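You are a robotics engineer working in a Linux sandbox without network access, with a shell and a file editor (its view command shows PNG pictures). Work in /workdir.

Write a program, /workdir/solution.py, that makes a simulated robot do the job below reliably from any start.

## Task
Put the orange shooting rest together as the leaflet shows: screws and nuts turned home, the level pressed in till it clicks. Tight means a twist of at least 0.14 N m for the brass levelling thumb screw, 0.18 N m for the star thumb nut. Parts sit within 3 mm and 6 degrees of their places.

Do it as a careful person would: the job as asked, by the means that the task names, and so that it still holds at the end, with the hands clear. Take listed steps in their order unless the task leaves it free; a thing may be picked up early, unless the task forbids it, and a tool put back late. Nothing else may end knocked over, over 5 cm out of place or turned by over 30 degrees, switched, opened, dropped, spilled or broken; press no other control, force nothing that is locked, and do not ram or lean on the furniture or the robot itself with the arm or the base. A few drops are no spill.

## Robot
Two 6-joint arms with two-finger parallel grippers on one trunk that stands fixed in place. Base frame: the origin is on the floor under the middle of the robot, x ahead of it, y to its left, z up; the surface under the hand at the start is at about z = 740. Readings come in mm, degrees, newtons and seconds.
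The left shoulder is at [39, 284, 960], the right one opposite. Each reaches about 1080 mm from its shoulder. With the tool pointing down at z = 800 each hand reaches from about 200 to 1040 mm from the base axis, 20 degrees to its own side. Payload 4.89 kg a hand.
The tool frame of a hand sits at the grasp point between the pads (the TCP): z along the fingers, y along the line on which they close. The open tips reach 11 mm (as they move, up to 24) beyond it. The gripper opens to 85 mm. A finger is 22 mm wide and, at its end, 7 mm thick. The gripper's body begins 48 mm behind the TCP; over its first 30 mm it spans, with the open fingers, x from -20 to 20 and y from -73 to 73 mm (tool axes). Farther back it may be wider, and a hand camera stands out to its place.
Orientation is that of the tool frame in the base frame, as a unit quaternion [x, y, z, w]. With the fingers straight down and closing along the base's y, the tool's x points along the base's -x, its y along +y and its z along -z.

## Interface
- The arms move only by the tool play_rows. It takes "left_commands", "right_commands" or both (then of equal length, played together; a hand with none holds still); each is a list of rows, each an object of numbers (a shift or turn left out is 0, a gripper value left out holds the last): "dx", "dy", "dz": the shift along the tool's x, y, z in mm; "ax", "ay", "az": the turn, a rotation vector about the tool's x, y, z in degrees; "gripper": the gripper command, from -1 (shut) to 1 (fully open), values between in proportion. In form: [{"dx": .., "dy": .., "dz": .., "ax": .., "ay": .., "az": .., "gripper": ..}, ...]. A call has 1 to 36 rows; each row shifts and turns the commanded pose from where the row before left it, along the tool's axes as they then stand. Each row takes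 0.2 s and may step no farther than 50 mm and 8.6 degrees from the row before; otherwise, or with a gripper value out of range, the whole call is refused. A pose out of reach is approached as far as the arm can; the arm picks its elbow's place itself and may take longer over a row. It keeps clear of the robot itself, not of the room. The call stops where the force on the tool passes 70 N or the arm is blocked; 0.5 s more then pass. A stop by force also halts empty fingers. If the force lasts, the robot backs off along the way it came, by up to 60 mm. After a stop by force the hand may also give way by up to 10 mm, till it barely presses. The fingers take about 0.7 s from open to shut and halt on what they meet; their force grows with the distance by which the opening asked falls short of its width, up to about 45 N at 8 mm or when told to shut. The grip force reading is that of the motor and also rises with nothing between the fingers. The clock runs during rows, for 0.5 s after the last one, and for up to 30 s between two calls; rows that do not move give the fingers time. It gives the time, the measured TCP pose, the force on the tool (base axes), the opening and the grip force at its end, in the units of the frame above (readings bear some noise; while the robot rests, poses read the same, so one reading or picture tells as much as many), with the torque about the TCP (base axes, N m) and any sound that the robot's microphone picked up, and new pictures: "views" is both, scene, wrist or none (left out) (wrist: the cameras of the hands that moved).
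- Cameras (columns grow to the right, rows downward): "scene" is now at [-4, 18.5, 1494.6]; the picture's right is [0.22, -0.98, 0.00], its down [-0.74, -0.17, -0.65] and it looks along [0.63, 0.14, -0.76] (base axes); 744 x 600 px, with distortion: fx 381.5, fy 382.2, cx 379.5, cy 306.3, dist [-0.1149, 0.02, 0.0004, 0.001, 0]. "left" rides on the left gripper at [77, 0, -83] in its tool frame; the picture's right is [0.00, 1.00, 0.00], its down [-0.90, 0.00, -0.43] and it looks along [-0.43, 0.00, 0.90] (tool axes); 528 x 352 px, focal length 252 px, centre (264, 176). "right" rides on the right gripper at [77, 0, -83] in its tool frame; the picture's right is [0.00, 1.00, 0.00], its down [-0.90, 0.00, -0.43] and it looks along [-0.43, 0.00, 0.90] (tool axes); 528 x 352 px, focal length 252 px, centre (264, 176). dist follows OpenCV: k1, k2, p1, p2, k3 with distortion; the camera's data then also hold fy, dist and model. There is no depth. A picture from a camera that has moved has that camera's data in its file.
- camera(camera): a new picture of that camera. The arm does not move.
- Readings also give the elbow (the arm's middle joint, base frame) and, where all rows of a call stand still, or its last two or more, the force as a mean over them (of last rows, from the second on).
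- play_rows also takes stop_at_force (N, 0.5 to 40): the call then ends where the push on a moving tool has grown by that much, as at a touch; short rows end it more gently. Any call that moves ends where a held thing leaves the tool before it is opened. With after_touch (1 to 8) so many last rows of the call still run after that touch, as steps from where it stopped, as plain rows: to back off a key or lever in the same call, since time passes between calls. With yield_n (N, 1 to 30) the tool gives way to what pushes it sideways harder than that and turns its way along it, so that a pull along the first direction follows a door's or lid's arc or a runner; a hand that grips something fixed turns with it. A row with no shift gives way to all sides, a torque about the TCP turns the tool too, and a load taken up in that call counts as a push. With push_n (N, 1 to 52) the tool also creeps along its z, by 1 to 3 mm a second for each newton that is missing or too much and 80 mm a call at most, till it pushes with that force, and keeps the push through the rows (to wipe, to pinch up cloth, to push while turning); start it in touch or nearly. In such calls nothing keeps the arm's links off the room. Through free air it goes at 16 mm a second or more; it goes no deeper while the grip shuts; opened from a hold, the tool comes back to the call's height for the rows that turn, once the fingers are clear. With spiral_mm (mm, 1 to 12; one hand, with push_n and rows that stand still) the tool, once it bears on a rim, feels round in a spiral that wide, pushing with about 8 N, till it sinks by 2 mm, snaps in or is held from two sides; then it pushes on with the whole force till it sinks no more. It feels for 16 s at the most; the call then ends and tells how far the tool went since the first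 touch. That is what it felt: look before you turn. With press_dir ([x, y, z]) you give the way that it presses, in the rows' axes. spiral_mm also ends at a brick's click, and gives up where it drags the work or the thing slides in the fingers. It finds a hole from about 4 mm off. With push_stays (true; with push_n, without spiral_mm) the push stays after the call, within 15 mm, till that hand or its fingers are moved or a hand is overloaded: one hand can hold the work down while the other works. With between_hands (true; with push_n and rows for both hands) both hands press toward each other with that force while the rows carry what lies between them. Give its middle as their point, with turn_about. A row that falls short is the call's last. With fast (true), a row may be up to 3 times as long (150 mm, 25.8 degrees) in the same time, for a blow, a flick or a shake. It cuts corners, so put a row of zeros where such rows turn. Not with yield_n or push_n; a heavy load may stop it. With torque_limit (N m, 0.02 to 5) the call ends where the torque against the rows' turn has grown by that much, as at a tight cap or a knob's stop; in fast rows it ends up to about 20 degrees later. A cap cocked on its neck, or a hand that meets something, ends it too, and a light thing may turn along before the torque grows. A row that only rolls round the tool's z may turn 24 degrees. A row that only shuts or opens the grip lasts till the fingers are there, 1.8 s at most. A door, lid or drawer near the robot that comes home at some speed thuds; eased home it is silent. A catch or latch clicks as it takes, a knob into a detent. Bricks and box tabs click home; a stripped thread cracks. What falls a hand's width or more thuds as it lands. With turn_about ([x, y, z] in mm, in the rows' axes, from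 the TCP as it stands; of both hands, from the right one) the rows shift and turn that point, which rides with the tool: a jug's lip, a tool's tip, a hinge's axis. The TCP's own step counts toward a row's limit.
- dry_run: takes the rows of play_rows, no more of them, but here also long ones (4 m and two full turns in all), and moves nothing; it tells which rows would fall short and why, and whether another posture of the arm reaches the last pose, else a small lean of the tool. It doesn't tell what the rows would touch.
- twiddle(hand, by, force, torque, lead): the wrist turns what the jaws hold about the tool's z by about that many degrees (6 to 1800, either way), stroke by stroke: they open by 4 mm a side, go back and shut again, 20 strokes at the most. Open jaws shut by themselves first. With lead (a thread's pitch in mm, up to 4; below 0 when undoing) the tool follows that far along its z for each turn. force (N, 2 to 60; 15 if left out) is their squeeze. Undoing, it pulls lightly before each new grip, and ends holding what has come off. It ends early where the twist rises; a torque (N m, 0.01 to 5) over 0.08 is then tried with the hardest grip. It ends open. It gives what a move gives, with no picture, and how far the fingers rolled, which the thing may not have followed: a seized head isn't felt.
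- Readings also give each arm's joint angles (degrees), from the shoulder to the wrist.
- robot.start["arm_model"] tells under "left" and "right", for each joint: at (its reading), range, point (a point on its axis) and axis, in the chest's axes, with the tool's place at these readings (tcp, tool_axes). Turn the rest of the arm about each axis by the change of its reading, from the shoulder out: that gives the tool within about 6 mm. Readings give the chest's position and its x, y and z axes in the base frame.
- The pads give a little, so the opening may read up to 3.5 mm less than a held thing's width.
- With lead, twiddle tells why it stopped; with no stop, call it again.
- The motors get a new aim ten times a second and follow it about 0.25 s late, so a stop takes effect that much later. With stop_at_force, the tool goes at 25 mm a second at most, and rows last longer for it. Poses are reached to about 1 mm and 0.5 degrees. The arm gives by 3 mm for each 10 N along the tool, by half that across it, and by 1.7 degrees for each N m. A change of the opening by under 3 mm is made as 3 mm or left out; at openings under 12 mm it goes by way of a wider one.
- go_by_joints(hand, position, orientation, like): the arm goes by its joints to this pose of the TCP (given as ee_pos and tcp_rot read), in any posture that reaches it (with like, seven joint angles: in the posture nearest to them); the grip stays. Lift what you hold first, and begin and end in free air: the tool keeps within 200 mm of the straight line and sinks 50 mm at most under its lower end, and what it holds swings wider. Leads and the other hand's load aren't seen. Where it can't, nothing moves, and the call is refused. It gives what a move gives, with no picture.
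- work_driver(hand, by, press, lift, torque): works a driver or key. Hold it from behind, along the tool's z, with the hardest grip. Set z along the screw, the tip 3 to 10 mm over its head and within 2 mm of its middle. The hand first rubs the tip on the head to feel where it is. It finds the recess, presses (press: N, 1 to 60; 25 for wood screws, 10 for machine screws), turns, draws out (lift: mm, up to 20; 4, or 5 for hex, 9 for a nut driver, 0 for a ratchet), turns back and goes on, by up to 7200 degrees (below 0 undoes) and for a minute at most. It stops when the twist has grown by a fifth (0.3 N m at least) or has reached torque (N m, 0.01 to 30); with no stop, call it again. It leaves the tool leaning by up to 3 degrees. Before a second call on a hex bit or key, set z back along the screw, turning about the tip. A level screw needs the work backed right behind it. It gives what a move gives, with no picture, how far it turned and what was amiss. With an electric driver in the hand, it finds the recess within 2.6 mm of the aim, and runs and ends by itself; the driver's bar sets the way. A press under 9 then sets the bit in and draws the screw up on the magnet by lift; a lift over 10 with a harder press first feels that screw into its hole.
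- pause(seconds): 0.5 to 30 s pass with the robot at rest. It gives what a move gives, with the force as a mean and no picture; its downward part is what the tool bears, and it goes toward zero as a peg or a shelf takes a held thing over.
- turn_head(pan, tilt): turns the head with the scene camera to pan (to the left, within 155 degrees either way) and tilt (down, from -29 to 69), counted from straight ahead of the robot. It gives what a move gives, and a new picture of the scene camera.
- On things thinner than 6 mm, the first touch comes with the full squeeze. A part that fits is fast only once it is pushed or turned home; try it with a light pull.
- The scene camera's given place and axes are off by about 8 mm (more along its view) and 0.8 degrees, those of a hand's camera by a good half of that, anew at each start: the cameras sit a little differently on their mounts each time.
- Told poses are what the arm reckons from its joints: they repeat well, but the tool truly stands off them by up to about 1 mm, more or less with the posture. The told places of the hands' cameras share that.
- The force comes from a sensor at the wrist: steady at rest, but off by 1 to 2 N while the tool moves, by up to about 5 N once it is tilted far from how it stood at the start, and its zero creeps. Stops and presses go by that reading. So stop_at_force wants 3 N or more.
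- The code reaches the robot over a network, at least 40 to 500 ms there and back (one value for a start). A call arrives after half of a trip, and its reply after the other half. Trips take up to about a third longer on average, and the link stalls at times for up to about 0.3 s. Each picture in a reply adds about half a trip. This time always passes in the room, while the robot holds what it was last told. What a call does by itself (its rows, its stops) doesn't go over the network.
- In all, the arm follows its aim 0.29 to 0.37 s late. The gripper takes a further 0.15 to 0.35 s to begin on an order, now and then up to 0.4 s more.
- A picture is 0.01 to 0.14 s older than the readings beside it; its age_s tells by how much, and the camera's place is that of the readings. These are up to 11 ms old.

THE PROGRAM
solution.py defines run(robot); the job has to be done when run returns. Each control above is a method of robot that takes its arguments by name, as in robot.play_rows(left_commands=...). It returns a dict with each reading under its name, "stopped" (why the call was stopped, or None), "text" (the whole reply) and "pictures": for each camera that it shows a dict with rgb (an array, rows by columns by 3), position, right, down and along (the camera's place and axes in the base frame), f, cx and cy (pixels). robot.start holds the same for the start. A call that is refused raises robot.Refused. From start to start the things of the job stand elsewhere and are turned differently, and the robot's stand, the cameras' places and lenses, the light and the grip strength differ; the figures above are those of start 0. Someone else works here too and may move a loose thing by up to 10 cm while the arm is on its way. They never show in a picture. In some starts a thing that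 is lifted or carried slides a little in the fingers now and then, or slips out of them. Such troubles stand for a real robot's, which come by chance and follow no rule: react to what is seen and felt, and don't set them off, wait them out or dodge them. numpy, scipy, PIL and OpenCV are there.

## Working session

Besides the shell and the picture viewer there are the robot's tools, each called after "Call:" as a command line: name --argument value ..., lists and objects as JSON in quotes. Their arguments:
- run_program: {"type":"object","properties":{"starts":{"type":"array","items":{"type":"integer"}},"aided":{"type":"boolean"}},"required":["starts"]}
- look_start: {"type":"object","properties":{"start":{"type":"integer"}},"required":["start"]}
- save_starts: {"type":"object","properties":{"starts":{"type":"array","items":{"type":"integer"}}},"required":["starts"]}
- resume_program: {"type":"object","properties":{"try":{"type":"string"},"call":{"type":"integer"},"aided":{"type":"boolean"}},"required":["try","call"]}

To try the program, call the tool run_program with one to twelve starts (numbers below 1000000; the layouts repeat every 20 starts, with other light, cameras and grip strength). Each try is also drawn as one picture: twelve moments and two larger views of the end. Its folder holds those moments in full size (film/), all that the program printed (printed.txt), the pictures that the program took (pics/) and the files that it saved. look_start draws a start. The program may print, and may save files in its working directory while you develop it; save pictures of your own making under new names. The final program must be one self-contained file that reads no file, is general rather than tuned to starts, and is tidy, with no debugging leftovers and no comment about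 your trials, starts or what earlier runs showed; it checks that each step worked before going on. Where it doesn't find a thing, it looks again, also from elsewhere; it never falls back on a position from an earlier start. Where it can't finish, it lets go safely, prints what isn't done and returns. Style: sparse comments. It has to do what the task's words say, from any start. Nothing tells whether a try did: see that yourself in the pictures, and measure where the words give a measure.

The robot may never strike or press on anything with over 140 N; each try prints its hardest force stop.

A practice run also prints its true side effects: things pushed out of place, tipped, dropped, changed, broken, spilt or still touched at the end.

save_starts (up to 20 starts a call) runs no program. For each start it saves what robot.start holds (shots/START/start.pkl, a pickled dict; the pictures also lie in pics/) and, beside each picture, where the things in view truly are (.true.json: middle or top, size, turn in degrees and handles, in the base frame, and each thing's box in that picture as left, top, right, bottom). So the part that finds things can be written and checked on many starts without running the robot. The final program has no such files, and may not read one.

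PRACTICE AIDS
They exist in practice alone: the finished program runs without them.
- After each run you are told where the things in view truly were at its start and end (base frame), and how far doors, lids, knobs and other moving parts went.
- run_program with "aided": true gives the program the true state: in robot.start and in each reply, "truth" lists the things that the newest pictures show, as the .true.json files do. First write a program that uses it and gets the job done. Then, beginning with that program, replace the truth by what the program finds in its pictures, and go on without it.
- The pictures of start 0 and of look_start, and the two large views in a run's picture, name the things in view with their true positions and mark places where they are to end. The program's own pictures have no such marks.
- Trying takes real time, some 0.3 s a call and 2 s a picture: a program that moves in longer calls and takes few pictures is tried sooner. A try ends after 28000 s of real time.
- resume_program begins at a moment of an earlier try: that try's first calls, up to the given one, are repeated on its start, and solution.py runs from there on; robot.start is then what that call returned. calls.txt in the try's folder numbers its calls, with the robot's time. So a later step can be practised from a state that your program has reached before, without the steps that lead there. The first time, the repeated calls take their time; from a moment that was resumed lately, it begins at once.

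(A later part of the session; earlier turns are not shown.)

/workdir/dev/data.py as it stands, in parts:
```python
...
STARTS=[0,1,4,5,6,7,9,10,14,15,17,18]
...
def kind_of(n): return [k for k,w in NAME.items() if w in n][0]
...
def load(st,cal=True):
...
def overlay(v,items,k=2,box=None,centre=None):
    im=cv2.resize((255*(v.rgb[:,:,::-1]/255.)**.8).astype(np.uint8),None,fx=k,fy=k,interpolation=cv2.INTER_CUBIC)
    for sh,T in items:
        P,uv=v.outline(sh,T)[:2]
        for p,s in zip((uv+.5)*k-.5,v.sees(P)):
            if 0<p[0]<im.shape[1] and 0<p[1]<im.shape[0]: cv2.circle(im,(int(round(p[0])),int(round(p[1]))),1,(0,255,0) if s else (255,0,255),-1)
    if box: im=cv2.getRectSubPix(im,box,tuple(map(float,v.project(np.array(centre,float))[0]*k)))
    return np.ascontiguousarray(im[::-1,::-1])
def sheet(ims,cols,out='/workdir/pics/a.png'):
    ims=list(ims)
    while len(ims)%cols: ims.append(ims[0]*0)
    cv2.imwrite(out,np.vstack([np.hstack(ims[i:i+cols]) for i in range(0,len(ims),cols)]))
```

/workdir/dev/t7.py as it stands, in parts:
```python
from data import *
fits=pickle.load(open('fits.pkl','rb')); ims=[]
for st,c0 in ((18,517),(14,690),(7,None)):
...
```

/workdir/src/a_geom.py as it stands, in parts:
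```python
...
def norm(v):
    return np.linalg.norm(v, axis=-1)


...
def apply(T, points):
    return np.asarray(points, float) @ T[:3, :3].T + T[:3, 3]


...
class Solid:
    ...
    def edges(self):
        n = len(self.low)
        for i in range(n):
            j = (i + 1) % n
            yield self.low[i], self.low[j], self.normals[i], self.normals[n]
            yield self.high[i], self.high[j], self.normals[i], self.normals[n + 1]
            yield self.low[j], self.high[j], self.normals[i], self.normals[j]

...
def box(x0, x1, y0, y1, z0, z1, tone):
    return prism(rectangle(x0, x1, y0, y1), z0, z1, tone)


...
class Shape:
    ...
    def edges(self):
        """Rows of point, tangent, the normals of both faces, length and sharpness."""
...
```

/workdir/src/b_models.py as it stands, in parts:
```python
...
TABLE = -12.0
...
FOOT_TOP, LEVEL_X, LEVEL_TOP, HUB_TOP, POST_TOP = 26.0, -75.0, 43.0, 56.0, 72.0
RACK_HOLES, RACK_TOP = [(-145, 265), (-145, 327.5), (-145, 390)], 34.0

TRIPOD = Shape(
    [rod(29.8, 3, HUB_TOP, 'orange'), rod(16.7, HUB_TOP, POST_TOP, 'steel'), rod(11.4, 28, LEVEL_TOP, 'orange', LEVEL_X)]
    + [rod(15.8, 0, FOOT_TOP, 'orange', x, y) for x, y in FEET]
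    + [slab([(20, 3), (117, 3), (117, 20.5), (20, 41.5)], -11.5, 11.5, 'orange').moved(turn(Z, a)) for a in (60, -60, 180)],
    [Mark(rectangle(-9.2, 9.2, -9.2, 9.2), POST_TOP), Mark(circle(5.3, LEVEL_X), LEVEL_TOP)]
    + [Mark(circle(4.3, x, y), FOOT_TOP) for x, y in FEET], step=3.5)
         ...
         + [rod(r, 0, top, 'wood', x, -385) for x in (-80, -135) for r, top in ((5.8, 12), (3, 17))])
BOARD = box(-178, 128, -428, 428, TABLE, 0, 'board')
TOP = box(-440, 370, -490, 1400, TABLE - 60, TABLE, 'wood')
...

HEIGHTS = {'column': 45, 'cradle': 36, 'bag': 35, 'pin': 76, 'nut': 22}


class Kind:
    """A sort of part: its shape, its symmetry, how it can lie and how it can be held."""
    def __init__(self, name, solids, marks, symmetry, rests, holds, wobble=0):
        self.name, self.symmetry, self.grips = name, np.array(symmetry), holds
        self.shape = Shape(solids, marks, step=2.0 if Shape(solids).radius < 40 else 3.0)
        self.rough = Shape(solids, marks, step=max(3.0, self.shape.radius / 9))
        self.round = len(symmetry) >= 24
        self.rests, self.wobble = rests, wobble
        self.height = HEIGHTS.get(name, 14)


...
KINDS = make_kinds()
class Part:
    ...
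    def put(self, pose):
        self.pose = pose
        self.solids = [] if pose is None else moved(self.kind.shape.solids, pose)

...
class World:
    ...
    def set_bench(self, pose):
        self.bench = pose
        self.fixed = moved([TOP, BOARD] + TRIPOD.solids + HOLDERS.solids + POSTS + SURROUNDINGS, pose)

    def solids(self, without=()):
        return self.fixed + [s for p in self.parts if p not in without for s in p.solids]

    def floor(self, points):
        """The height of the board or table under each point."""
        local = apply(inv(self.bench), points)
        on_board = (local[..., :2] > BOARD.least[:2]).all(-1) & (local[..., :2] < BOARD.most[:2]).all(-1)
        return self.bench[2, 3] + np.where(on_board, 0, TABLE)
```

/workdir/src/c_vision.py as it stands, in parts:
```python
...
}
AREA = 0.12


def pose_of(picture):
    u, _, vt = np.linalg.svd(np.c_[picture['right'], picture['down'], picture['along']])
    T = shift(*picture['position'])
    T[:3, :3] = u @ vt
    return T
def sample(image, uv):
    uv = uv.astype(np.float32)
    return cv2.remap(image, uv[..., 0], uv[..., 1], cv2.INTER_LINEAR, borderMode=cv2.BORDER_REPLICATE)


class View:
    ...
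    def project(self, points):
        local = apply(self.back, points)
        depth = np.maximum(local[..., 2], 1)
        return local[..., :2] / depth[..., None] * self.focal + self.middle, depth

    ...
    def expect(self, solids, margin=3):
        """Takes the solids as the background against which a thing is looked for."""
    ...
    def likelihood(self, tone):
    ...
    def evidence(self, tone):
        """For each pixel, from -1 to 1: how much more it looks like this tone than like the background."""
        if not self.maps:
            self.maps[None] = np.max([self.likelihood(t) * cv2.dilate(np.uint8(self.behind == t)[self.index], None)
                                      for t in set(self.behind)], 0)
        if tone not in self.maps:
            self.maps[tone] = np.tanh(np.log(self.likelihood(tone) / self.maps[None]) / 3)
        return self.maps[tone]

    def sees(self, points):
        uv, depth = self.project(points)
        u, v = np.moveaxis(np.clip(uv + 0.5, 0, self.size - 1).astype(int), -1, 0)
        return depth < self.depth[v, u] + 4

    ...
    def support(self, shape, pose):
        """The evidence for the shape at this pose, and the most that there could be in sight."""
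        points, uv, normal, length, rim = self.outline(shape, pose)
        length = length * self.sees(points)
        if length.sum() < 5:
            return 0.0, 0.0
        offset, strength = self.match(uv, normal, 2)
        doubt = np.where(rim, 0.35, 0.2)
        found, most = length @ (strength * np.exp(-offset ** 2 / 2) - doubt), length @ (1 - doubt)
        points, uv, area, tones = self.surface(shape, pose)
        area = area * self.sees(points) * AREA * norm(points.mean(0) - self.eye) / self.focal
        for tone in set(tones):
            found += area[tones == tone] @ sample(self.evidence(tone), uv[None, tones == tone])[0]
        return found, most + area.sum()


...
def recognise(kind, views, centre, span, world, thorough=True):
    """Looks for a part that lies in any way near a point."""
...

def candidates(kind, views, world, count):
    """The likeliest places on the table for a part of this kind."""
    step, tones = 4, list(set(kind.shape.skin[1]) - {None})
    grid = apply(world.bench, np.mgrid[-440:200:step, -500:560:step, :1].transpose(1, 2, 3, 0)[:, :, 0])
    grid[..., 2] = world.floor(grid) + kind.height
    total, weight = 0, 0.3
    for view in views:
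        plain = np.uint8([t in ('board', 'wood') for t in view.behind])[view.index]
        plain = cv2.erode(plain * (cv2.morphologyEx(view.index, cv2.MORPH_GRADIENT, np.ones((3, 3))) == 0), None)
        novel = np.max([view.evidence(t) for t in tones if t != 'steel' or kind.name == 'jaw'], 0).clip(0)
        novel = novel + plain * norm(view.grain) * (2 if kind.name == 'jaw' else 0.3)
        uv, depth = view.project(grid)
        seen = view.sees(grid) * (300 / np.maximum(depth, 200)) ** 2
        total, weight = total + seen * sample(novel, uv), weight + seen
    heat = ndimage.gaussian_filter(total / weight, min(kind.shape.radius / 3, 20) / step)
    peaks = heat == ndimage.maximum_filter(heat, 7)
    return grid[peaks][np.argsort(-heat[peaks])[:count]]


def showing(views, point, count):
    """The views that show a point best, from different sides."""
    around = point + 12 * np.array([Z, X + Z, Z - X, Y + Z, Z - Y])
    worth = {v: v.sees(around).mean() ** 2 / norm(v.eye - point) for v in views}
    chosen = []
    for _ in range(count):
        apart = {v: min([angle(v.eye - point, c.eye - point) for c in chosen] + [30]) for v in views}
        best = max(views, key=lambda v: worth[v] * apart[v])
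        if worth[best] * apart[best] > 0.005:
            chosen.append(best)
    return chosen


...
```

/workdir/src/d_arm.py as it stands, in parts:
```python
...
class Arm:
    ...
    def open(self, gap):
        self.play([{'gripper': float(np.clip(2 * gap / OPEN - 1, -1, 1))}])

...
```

View /workdir/pics/a.png

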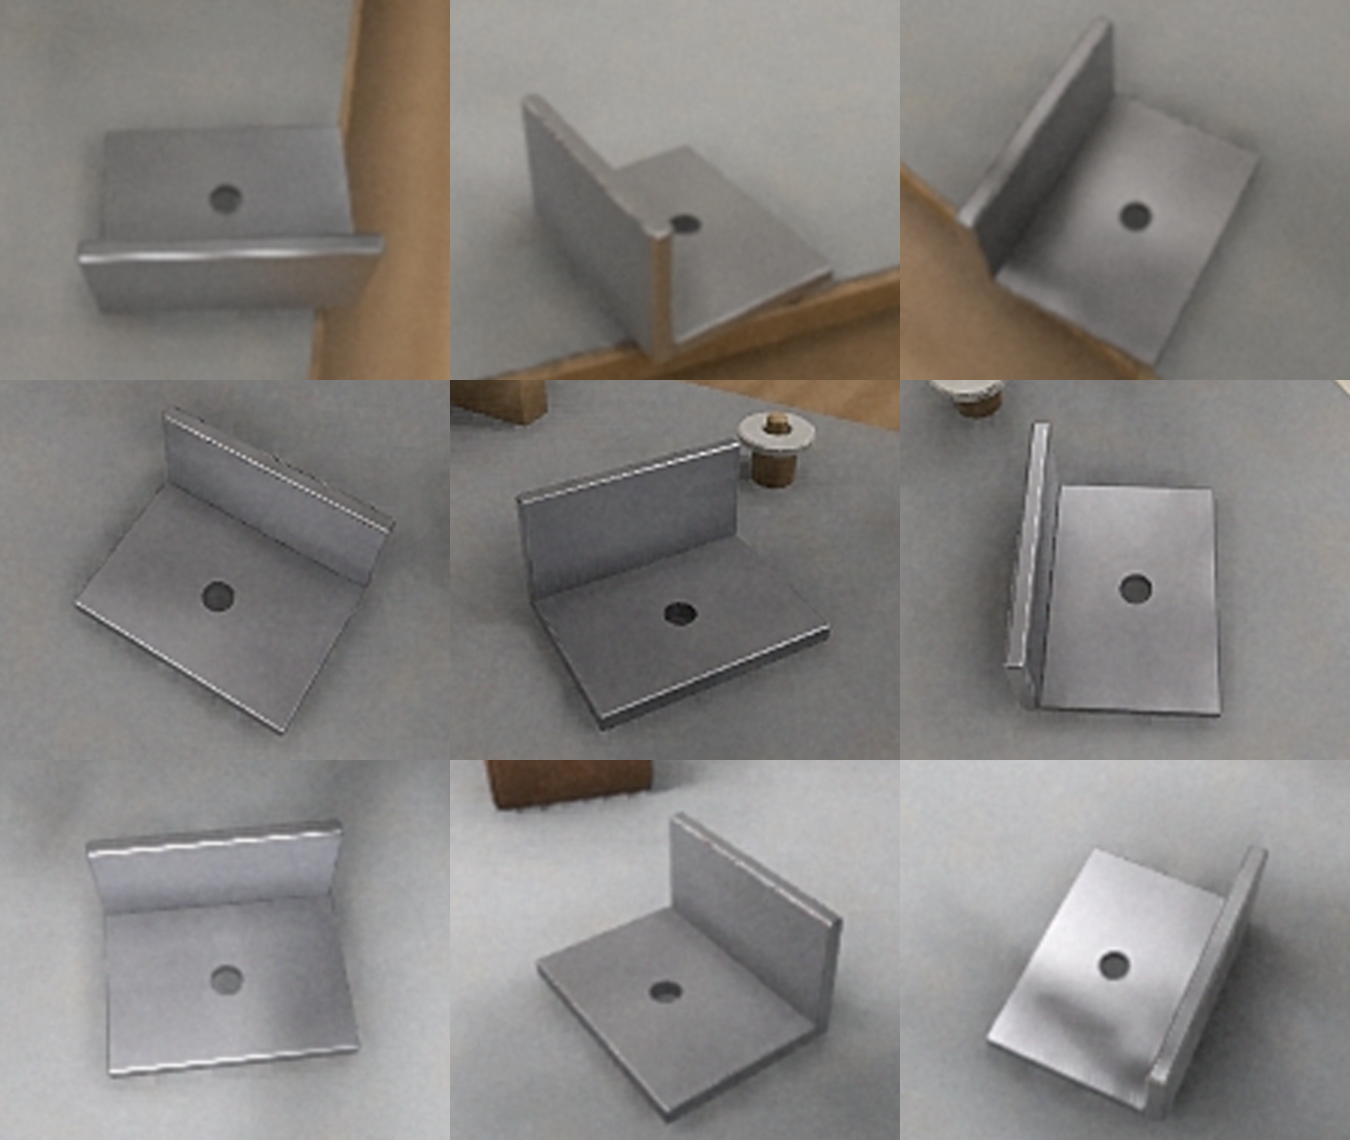

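```bash
cd /workdir && python3 - <<'EOF'
s=open('src/c_vision.py').read()
s=s.replace('''            found += area[tones == tone] @ sample(self.evidence(tone), uv[None, tones == tone])[0]
        return found, most + area.sum()
''','''            evidence = sample(self.evidence(tone), uv[None, tones == tone])[0]
            found, most = found + area[tones == tone] @ evidence, most + area[tones == tone] @ abs(evidence)
        return found, most
''')
open('src/c_vision.py','w').write(s)
EOF
cd dev && cat > t8.py <<'EOF'
from data import *
for st in map(int,sys.argv[1:]) if len(sys.argv)>1 else STARTS:
    d,W,arms,vs=load(st); t0=time.time()
    V=[v for v in vs if v.tag=='survey']+[[v for v in vs if v.tag=='cal' and v.arm is a][0] for a in arms.values()]
    line=''
    for name in 'cradle bag wheel ring pin column screw nut level washer jaw'.split():
        for v in V: v.expect(W.solids())
        k=KINDS[name]; parts=[p for p in W.parts if p.name==name]; line+=' %s:'%name
        tr=np.array([t['centre'] for t in d['truth'] if kind_of(t['name'])==name]); found=[]
        for c in candidates(k,V,W,len(parts)+2):
            vv=showing(V,c,3)
            if not vv: line+=' none'; continue
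            T,e,q=recognise(k,vv,c,max(12,k.shape.radius/4),W,name in('jaw','cradle'))
            err=norm(tr-apply(T,k.shape.centre)).min(); found.append((q,T))
            line+=' %s%.2f%s'%('' if err<6 else '(',q,'' if err<6 else '@%d)'%err)
        found.sort(key=lambda f:-f[0])
        for p,(q,T) in zip(parts,found): p.put(T)
    print(st,line,'%.0fs'%(time.time()-t0))
EOF
(python3 t8.py 0 1 4 5 6 7 > /tmp/a.txt &  python3 t8.py 9 10 14 15 17 18 > /tmp/b.txt; wait); cat /tmp/a.txt /tmp/b.txt
```

```text
0  cradle: 0.71 (-0.05@178) (-0.12@307) bag: 0.62 (-0.41@594) (-0.60@355) wheel: (-0.02@547) (-0.03@642) (-0.02@182) ring: (-0.26@260) (-0.22@217) (-0.23@264) pin: 0.71 (-0.07@714) (-0.01@638) column: (0.12@451) (0.39@545) (-0.07@425) screw: 0.62 0.65 (0.49@216) (0.43@234) (-0.00@83) nut: 0.63 0.67 (0.18@62) (-0.03@183) level: 0.78 (0.27@283) (0.17@255) washer: (0.27@214) (0.23@223) (0.39@53) (0.44@79) jaw: 0.79 (-0.02@516) (-0.05@578) (-0.00@553) 23s
1  cradle: 0.62 (-0.24@192) (-0.39@409) bag: 0.66 (-0.49@564) (-0.55@401) wheel: (-0.07@388) (-0.32@526) (-0.13@214) ring: (-0.26@187) (-0.06@182) (-0.13@212) pin: 0.76 (-0.34@153) (-0.07@342) column: 0.71 (-0.17@429) (-0.03@278) screw: 0.65 0.68 (0.03@129) (-0.08@67) (-0.10@419) nut: 0.61 0.47 (-0.07@181) (-0.07@117) level: 0.68 (0.10@213) (0.11@458) washer: (0.11@128) (0.43@39) (0.37@53) (0.49@43) jaw: 0.57 (0.15@377) (-0.02@433) (0.04@406) 23s
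9  cradle: 0.78 (0.23@98) (-0.33@530) bag: 0.67 (-0.59@349) (-0.39@636) wheel: (0.02@581) (-0.09@457) (-0.11@163) ring: (-0.19@266) (-0.19@168) (-0.21@264) pin: 0.70 (0.31@311) (0.03@743) column: 0.67 (-0.14@331) (-0.02@380) screw: 0.70 0.74 (0.50@165) (0.07@142) (0.03@170) nut: 0.67 0.58 (0.19@80) (0.13@249) level: 0.71 (0.18@332) (0.06@411) washer: (0.33@296) (0.40@78) (0.42@51) (0.37@42) jaw: 0.75 (0.04@435) (0.03@477) (0.01@507) 22s
10  cradle: 0.71 (-0.10@252) (-0.31@362) bag: 0.67 (-0.53@416) (-0.59@467) wheel: (-0.12@498) (-0.02@715) (-0.03@213) ring: (-0.20@228) (-0.20@180) 0.80 pin: 0.66 (-0.14@164) (-0.18@394) column: 0.63 (0.21@422) (-0.03@512) screw: 0.61 0.60 0.51 (0.12@135) (0.10@237) nut: 0.60 (0.26@104) 0.37 (0.08@498) level: (0.24@506) 0.72 (0.16@169) washer: (0.17@275) (0.40@79) (0.46@40) (0.27@732) jaw: 0.67 (0.15@469) (-0.06@523) (-0.02@514) 22s
14  cradle: (0.73@52) (-0.12@162) (-0.33@526) bag: 0.69 (-0.58@429) (-0.58@489) wheel: (-0.11@454) (-0.12@656) (-0.09@167) ring: (-0.17@159) (-0.19@187) (-0.14@282) pin: 0.67 (-0.35@320) (0.05@731) column: (-0.10@496) (-0.01@389) (-0.05@478) screw: 0.59 0.61 (0.08@143) (0.51@175) (-0.03@208) nut: (0.27@269) 0.73 (0.09@326) 0.60 level: 0.68 (0.24@745) (0.21@213) washer: (0.35@328) (0.45@80) (0.20@492) (0.17@413) jaw: (0.15@177) (0.06@431) (-0.11@483) (-0.02@457) 23s
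15  cradle: 0.66 (-0.06@328) (-0.27@198) bag: 0.66 (-0.64@451) (-0.58@461) wheel: (-0.02@779) (-0.07@593) (-0.05@200) ring: (-0.12@93) (-0.26@229) (-0.16@158) pin: 0.70 (0.01@158) (-0.17@324) column: (0.35@499) 0.65 (-0.23@302) screw: 0.58 0.61 (0.03@89) (-0.03@282) (0.12@425) nut: 0.63 (0.29@347) 0.37 (0.16@96) level: 0.70 (0.38@137) (0.11@427) washer: (0.23@169) (0.44@77) (0.45@68) (0.42@40) jaw: 0.67 (0.09@568) (-0.02@598) (-0.13@612) 20s
17  cradle: 0.75 (-0.07@261) (-0.11@150) bag: 0.65 (-0.53@453) (-0.50@473) wheel: (-0.13@789) (0.00@745) (-0.20@133) ring: (-0.05@118) (-0.26@232) 0.74 pin: 0.67 (-0.04@145) (-0.06@269) column: (0.14@670) 0.55 (-0.05@213) screw: 0.45 0.50 0.60 (-0.02@85) (-0.04@98) nut: (0.33@447) 0.44 0.57 (0.24@373) level: (0.29@595) 0.67 (0.11@267) washer: (0.24@62) (0.28@57) (0.34@730) (0.42@79) jaw: 0.57 (-0.04@797) (0.14@737) (0.04@775) 21s
18  cradle: 0.66 (-0.31@600) (-0.06@283) bag: 0.65 (-0.45@536) (-0.42@333) wheel: (-0.05@746) (-0.14@185) (-0.36@439) ring: (-0.09@184) (-0.22@218) (-0.03@177) pin: 0.68 (0.07@150) (-0.32@369) column: 0.68 (-0.26@335) (-0.29@267) screw: 0.67 (0.08@153) (0.28@7) (-0.07@213) (-0.04@212) nut: 0.62 0.58 (0.01@256) (0.01@314) level: 0.74 (0.21@318) (0.09@398) washer: (0.34@78) (0.37@53) (0.36@39) (0.15@724) jaw: (0.16@517) (-0.04@571) (0.02@556) 0.44 20sTraceback (most recent call last):
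  File "/workdir/dev/t8.py", line 9, in <module>
    tr=np.array([t['centre'] for t in d['truth'] if kind_of(t['name'])==name]); found=[]
                                                    ~~~~~~~^^^^^^^^^^^
  File "/workdir/dev/data.py", line 7, in kind_of
    def kind_of(n): return [k for k,w in NAME.items() if w in n][0]
                           ~~~~~~~~~~~~~~~~~~~~~~~~~~~~~~~~~~~~~^^^
IndexError: list index out of range
```

```bash
cd /workdir/dev && sed -i "s/def kind_of(n): return \[k for k,w in NAME.items() if w in n\]\[0\]/def kind_of(n): return ([k for k,w in NAME.items() if w in n]+['other'])[0]/" data.py && cat > t9.py <<'EOF'
from data import *
st=int(sys.argv[1]); d,W,arms,vs=load(st)
print([t['name'] for t in d['truth'] if kind_of(t['name'])=='other'])
V=[v for v in vs if v.tag=='survey']; ims=[]
for v in V[0],V[2],V[4],V[5]:
    v.expect(W.solids())
    ims.append(overlay(v,[],.75))
    for tones in (('brass','green','black'),('white','steel','leather')):
        ims.append(cv2.resize((np.dstack([v.evidence(t) for t in tones[::-1]]).clip(0)*255).astype(np.uint8),None,fx=.75,fy=.75)[::-1,::-1])
    e=np.dstack([norm(v.grain)*255]*2+[255*(cv2.morphologyEx(v.index,cv2.MORPH_GRADIENT,np.ones((2,2)))>0)]).astype(np.uint8)
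    ims.append(cv2.resize(e,None,fx=.75,fy=.75)[::-1,::-1])
sheet(ims,4)
EOF
python3 t9.py 18
```

```text
[]
```

View /workdir/pics/a.png

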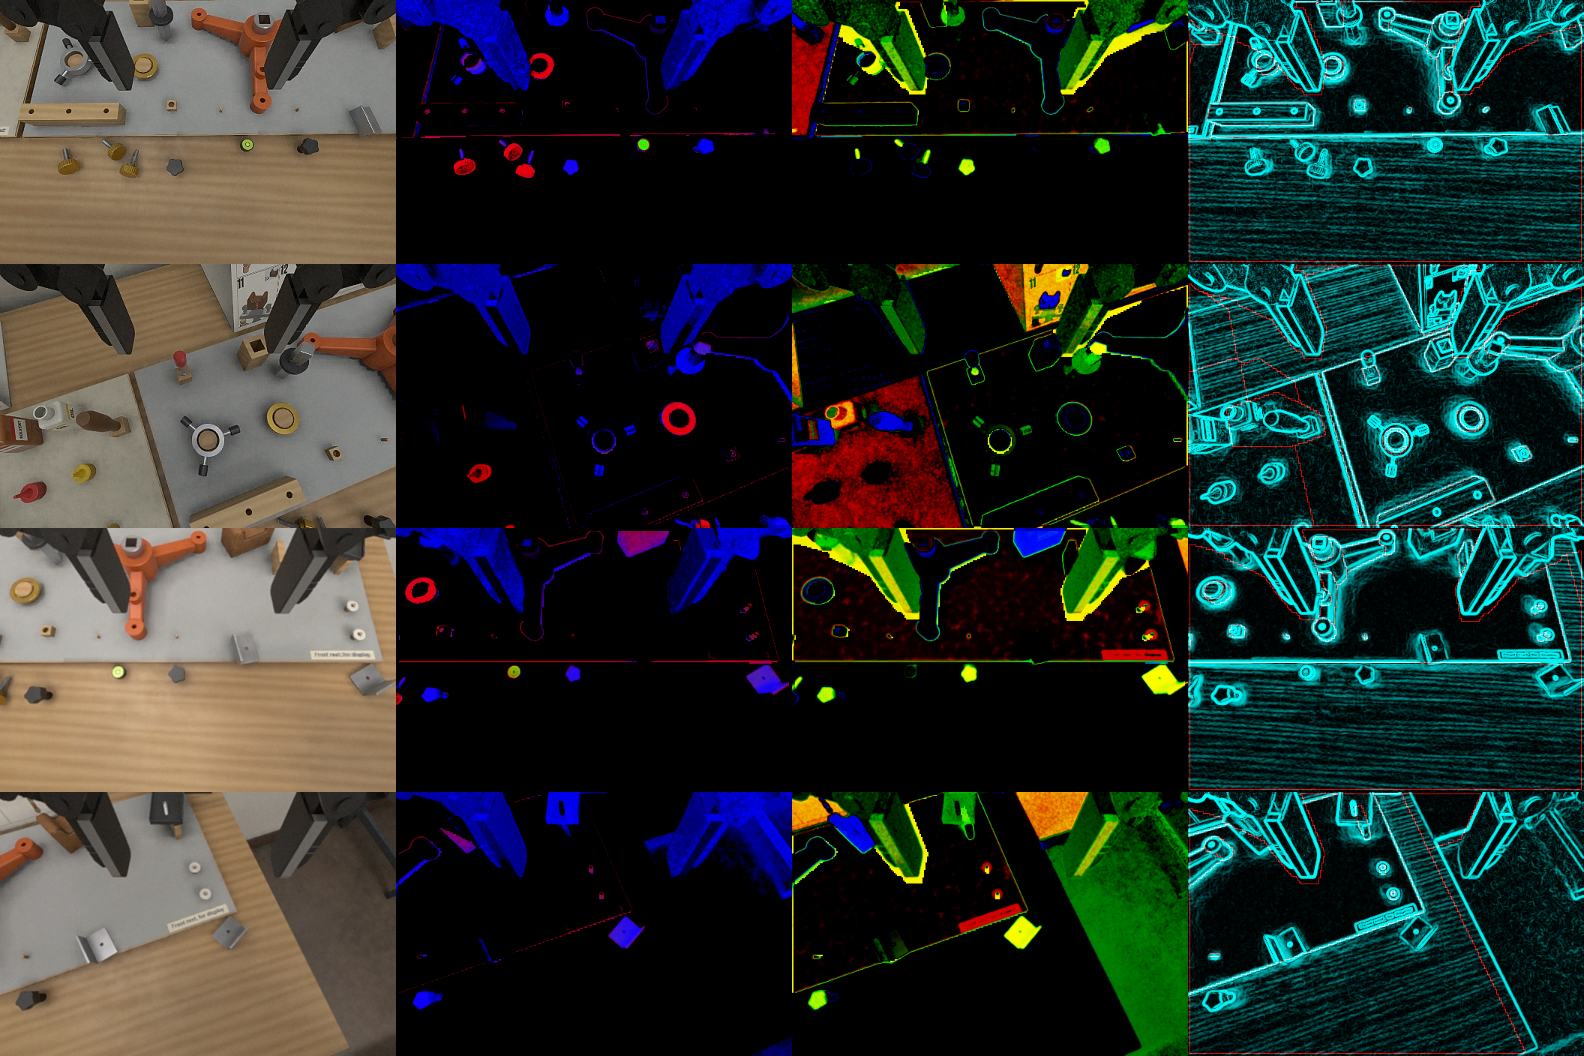

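```bash
cd /workdir && python3 - <<'EOF'
s=open('src/c_vision.py').read()
s=s.replace('''            self.maps[None] = np.max([self.likelihood(t) * cv2.dilate(np.uint8(self.behind == t)[self.index], None)
                                      for t in set(self.behind)], 0)
''','''            self.maps[None] = np.max([self.likelihood(t) * cv2.dilate(np.uint8(self.behind == t)[self.index], np.ones((4, 4)))
                                      for t in set(self.behind)], 0)
''')
a=s.index("def candidates("); b=s.index("def showing(")
s=s[:a]+'''def candidates(kind, views, world, count):
    """The likeliest places on the table for a part of this kind."""
    step, (tones, height, edges) = 4, SIGNS[kind.name]
    grid = apply(world.bench, np.mgrid[-420:200:step, -490:560:step, :1].transpose(1, 2, 3, 0)[:, :, 0])
    grid[..., 2] = world.floor(grid) + height
    total, weight = 0, 0.2
    for view in views:
        known = np.float32(view.behind != None)[view.index]
        plain = np.uint8([t in ('board', 'wood') for t in view.behind])[view.index]
        plain = cv2.erode(plain * (cv2.morphologyEx(view.index, cv2.MORPH_GRADIENT, np.ones((3, 3))) == 0), np.ones((3, 3)))
        novel = np.max([view.evidence(t) for t in tones], 0).clip(0) * (0.2 + 0.8 * cv2.erode(known, np.ones((9, 9))))
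        uv, depth = view.project(grid)
        seen = view.sees(grid) * (300 / np.maximum(depth, 200)) ** 2
        total = total + seen * np.sqrt(0.05 + sample(novel + edges * plain * norm(view.grain) ** 2, uv))
        weight = weight + seen
    heat = ndimage.gaussian_filter((total / weight) ** 2, min(kind.shape.radius / 3, 20) / step)
    peaks = heat == ndimage.maximum_filter(heat, 5)
    return grid[peaks][np.argsort(-heat[peaks])[:count]]


'''+s[b:]
s=s.replace("AREA = 0.12\n","""AREA = 0.12
# What gives a part away from afar: its tones, their height over the table, and the weight of stray edges.
SIGNS = {'cradle': (['black'], 36, 0), 'bag': (['leather'], 35, 0), 'ring': (['brass'], 10, 0), 'pin': (['red'], 12, 0),
         'wheel': (['black', 'steel'], 14, 1), 'column': (['black'], 48, 0.3), 'screw': (['brass'], 15, 0),
         'nut': (['black'], 24, 0), 'level': (['green', 'black'], 14, 0), 'jaw': (['steel'], 8, 1.5),
         'washer': (['white'], 3, 0.5)}
""")
open('src/c_vision.py','w').write(s)
s=open('src/b_models.py').read()
s=s.replace("        self.height = HEIGHTS.get(name, 14)\n","").replace("HEIGHTS = {'column': 45, 'cradle': 36, 'bag': 35, 'pin': 76, 'nut': 22}\n\n\n","")
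s=s.replace("BOARD = box(-178, 128, -428, 428, TABLE, 0, 'board')","BOARD = box(-178, 128, -428, 428, TABLE, -0.5, 'wood')\nMAT = box(-177, 127, -427, 427, -1, 0, 'board')")
s=s.replace("[TOP, BOARD] + TRIPOD","[TOP, BOARD, MAT] + TRIPOD")
s=s.replace("RACK_HOLES, RACK_TOP =","""STORES = {'ring': [(-45, 215, 12)], 'wheel': [(-35, 358, 15)], 'pin': [(85, 345, 46)], 'column': [(75, 220, 51)],
          'washer': [(-80, -385, 13.5), (-135, -385, 13.5)]}
RACK_HOLES, RACK_TOP =""")
open('src/b_models.py','w').write(s)
EOF
cd dev && cat > t8.py <<'EOF'
from data import *
fits=pickle.load(open('fits.pkl','rb'))
for st in map(int,sys.argv[1:]) if len(sys.argv)>1 else STARTS:
    d,W,arms,vs=load(st); t0=time.time()
    V=[v for v in vs if v.tag=='survey']+[[v for v in vs if v.tag=='cal' and v.arm is a][0] for a in arms.values()]
    line=''
    for name in 'ring wheel pin washer cradle bag column screw level nut jaw'.split():
        for v in V: v.expect(W.solids())
        k=KINDS[name]; parts=[p for p in W.parts if p.name==name]; line+=' %s:'%name
        tr=np.array([t['centre'] for t in d['truth'] if kind_of(t['name'])==name]); found=[]
        for c in [apply(W.bench,p) for p in STORES.get(name,[])]+list(candidates(k,V,W,len(parts)+4)):
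            vv=showing(V,c,3)
            if not vv: line+=' none'; continue
            T,e,q=recognise(k,vv,c,max(12,k.shape.radius/3),W,name in('jaw','cradle'))
            ce=apply(T,k.shape.centre); err=norm(tr-ce).min()
            if any(norm(apply(f[1],k.shape.centre)-ce)<18 for f in found if f[0]>q-.1): continue
            found.append((q,T))
            line+=' %s%.2f%s'%('' if err<6 else '(',q,'' if err<6 else '@%d)'%err)
            if sum(f[0]>0.48 for f in found)>=len(parts): break
        found.sort(key=lambda f:-f[0])
        for p,(q,T) in zip(parts,found): p.put(T)
    print(st,line,'%.0fs'%(time.time()-t0))
EOF
(python3 t8.py 0 1 4 5 6 7 > /tmp/a.txt &  python3 t8.py 9 10 14 15 17 18 > /tmp/b.txt; wait); cat /tmp/a.txt /tmp/b.txt
```

```text
0  ring: 0.82 wheel: (0.60@19) pin: 0.65 washer: 0.85 0.84 cradle: 0.70 bag: 0.62 column: (0.20@22) 0.62 screw: 0.66 0.62 0.63 level: 0.78 nut: 0.64 (0.31@152) 0.67 jaw: 0.77 0.79 11s
1  ring: 0.84 wheel: (0.66@17) pin: 0.69 washer: 0.85 0.85 cradle: 0.67 bag: 0.66 column: (-0.29@45) (0.11@340) (-0.16@429) 0.71 screw: 0.65 (0.51@10) 0.68 level: (0.30@341) (0.19@209) 0.68 nut: 0.63 (0.18@144) 0.47 (-0.01@121) (0.20@339) (-0.05@282) jaw: 0.70 0.59 12s
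4  ring: 0.75 wheel: (0.49@18) pin: 0.61 washer: 0.88 0.88 cradle: 0.72 bag: 0.62 column: 0.69 screw: 0.38 0.47 0.57 (0.18@177) (0.01@71) (0.23@591) (-0.06@571) level: (0.36@665) (0.26@62) 0.59 nut: (0.32@290) 0.50 (0.36@169) 0.42 (0.02@170) (0.09@274) jaw: 0.72 0.68 11s
5  ring: 0.85 wheel: (0.59@17) pin: 0.72 washer: 0.88 0.88 cradle: 0.78 bag: 0.73 column: (-0.20@79) (0.13@523) (0.32@141) (0.07@529) (-0.24@469) (-0.07@318) screw: 0.64 0.63 0.69 level: (0.30@245) (0.41@202) 0.70 nut: 0.75 0.72 jaw: 0.81 0.76 10s
6  ring: 0.84 wheel: (0.54@17) pin: 0.52 washer: 0.84 0.84 cradle: 0.67 bag: 0.66 column: (0.02@41) 0.60 screw: 0.55 0.49 0.59 level: (0.50@662) nut: (0.34@47) (0.20@97) 0.45 0.55 (0.16@408) (-0.30@236) jaw: 0.85 0.75 11s
7  ring: 0.84 wheel: (0.57@17) pin: 0.67 washer: 0.72 0.68 cradle: 0.72 bag: 0.66 column: (-0.02@62) 0.64 screw: 0.59 0.66 0.59 level: (0.33@120) (0.40@229) (0.42@193) 0.72 nut: 0.69 0.60 jaw: 0.70 (0.13@113) (0.20@69) 0.36 (0.07@211) (0.01@179) 14s
9  ring: 0.83 wheel: (0.61@18) pin: 0.68 washer: 0.87 0.88 cradle: 0.78 bag: 0.67 column: (0.10@40) 0.67 screw: 0.66 0.70 0.74 level: (0.31@53) (0.31@153) 0.72 nut: 0.67 0.57 jaw: 0.75 0.79 12s
10  ring: 0.80 wheel: (0.54@18) pin: 0.59 washer: 0.75 0.73 cradle: 0.71 bag: 0.67 column: (0.14@39) (0.19@597) 0.62 screw: 0.60 0.60 0.51 level: (0.24@506) (0.36@739) (0.32@614) (0.10@554) nut: 0.58 (0.27@102) 0.37 (0.26@110) none none jaw: 0.69 0.72 12s
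14  ring: 0.84 wheel: (0.56@18) pin: 0.60 washer: 0.86 0.84 cradle: (0.72@52) bag: 0.69 column: (0.33@9) 0.69 screw: 0.71 0.62 0.61 level: (0.35@607) 0.68 nut: 0.75 (0.31@127) (0.26@269) 0.61 jaw: 0.80 (0.14@177) (0.25@85) (0.27@79) 0.57 14s
15  ring: 0.77 wheel: (0.51@17) pin: 0.71 washer: 0.83 0.83 cradle: 0.66 bag: 0.70 column: (0.12@23) (0.54@668) screw: 0.61 0.47 0.58 (0.14@424) (-0.03@282) (-0.00@60) (-0.08@493) level: (0.30@148) (0.37@331) 0.71 nut: (0.26@346) 0.63 (0.29@265) 0.35 (0.06@543) (0.31@570) jaw: 0.81 (0.14@60) (0.34@506) (-0.32@391) (0.51@9) 15s
17  ring: 0.73 wheel: (0.37@17) (0.17@661) (0.13@683) (0.02@763) (-0.12@775) (-0.01@530) pin: 0.57 washer: 0.58 0.60 cradle: 0.75 bag: 0.65 column: (-0.06@39) (0.32@648) 0.55 screw: 0.45 0.49 0.60 (-0.02@89) (0.14@451) (0.03@427) level: (0.33@587) (0.31@549) (0.28@54) (0.41@156) 0.67 nut: (0.33@447) (0.36@390) 0.47 0.57 (0.21@372) (0.13@446) jaw: 0.57 0.76 15s
18  ring: 0.81 wheel: 0.61 pin: 0.65 washer: 0.60 0.58 cradle: 0.66 bag: 0.63 column: (0.12@49) 0.68 screw: 0.66 0.67 0.69 level: (0.40@437) (0.30@103) 0.74 nut: (0.35@332) 0.62 0.59 jaw: 0.69 (0.16@86) 0.45 (-0.27@364) (-0.10@314) 13s
```

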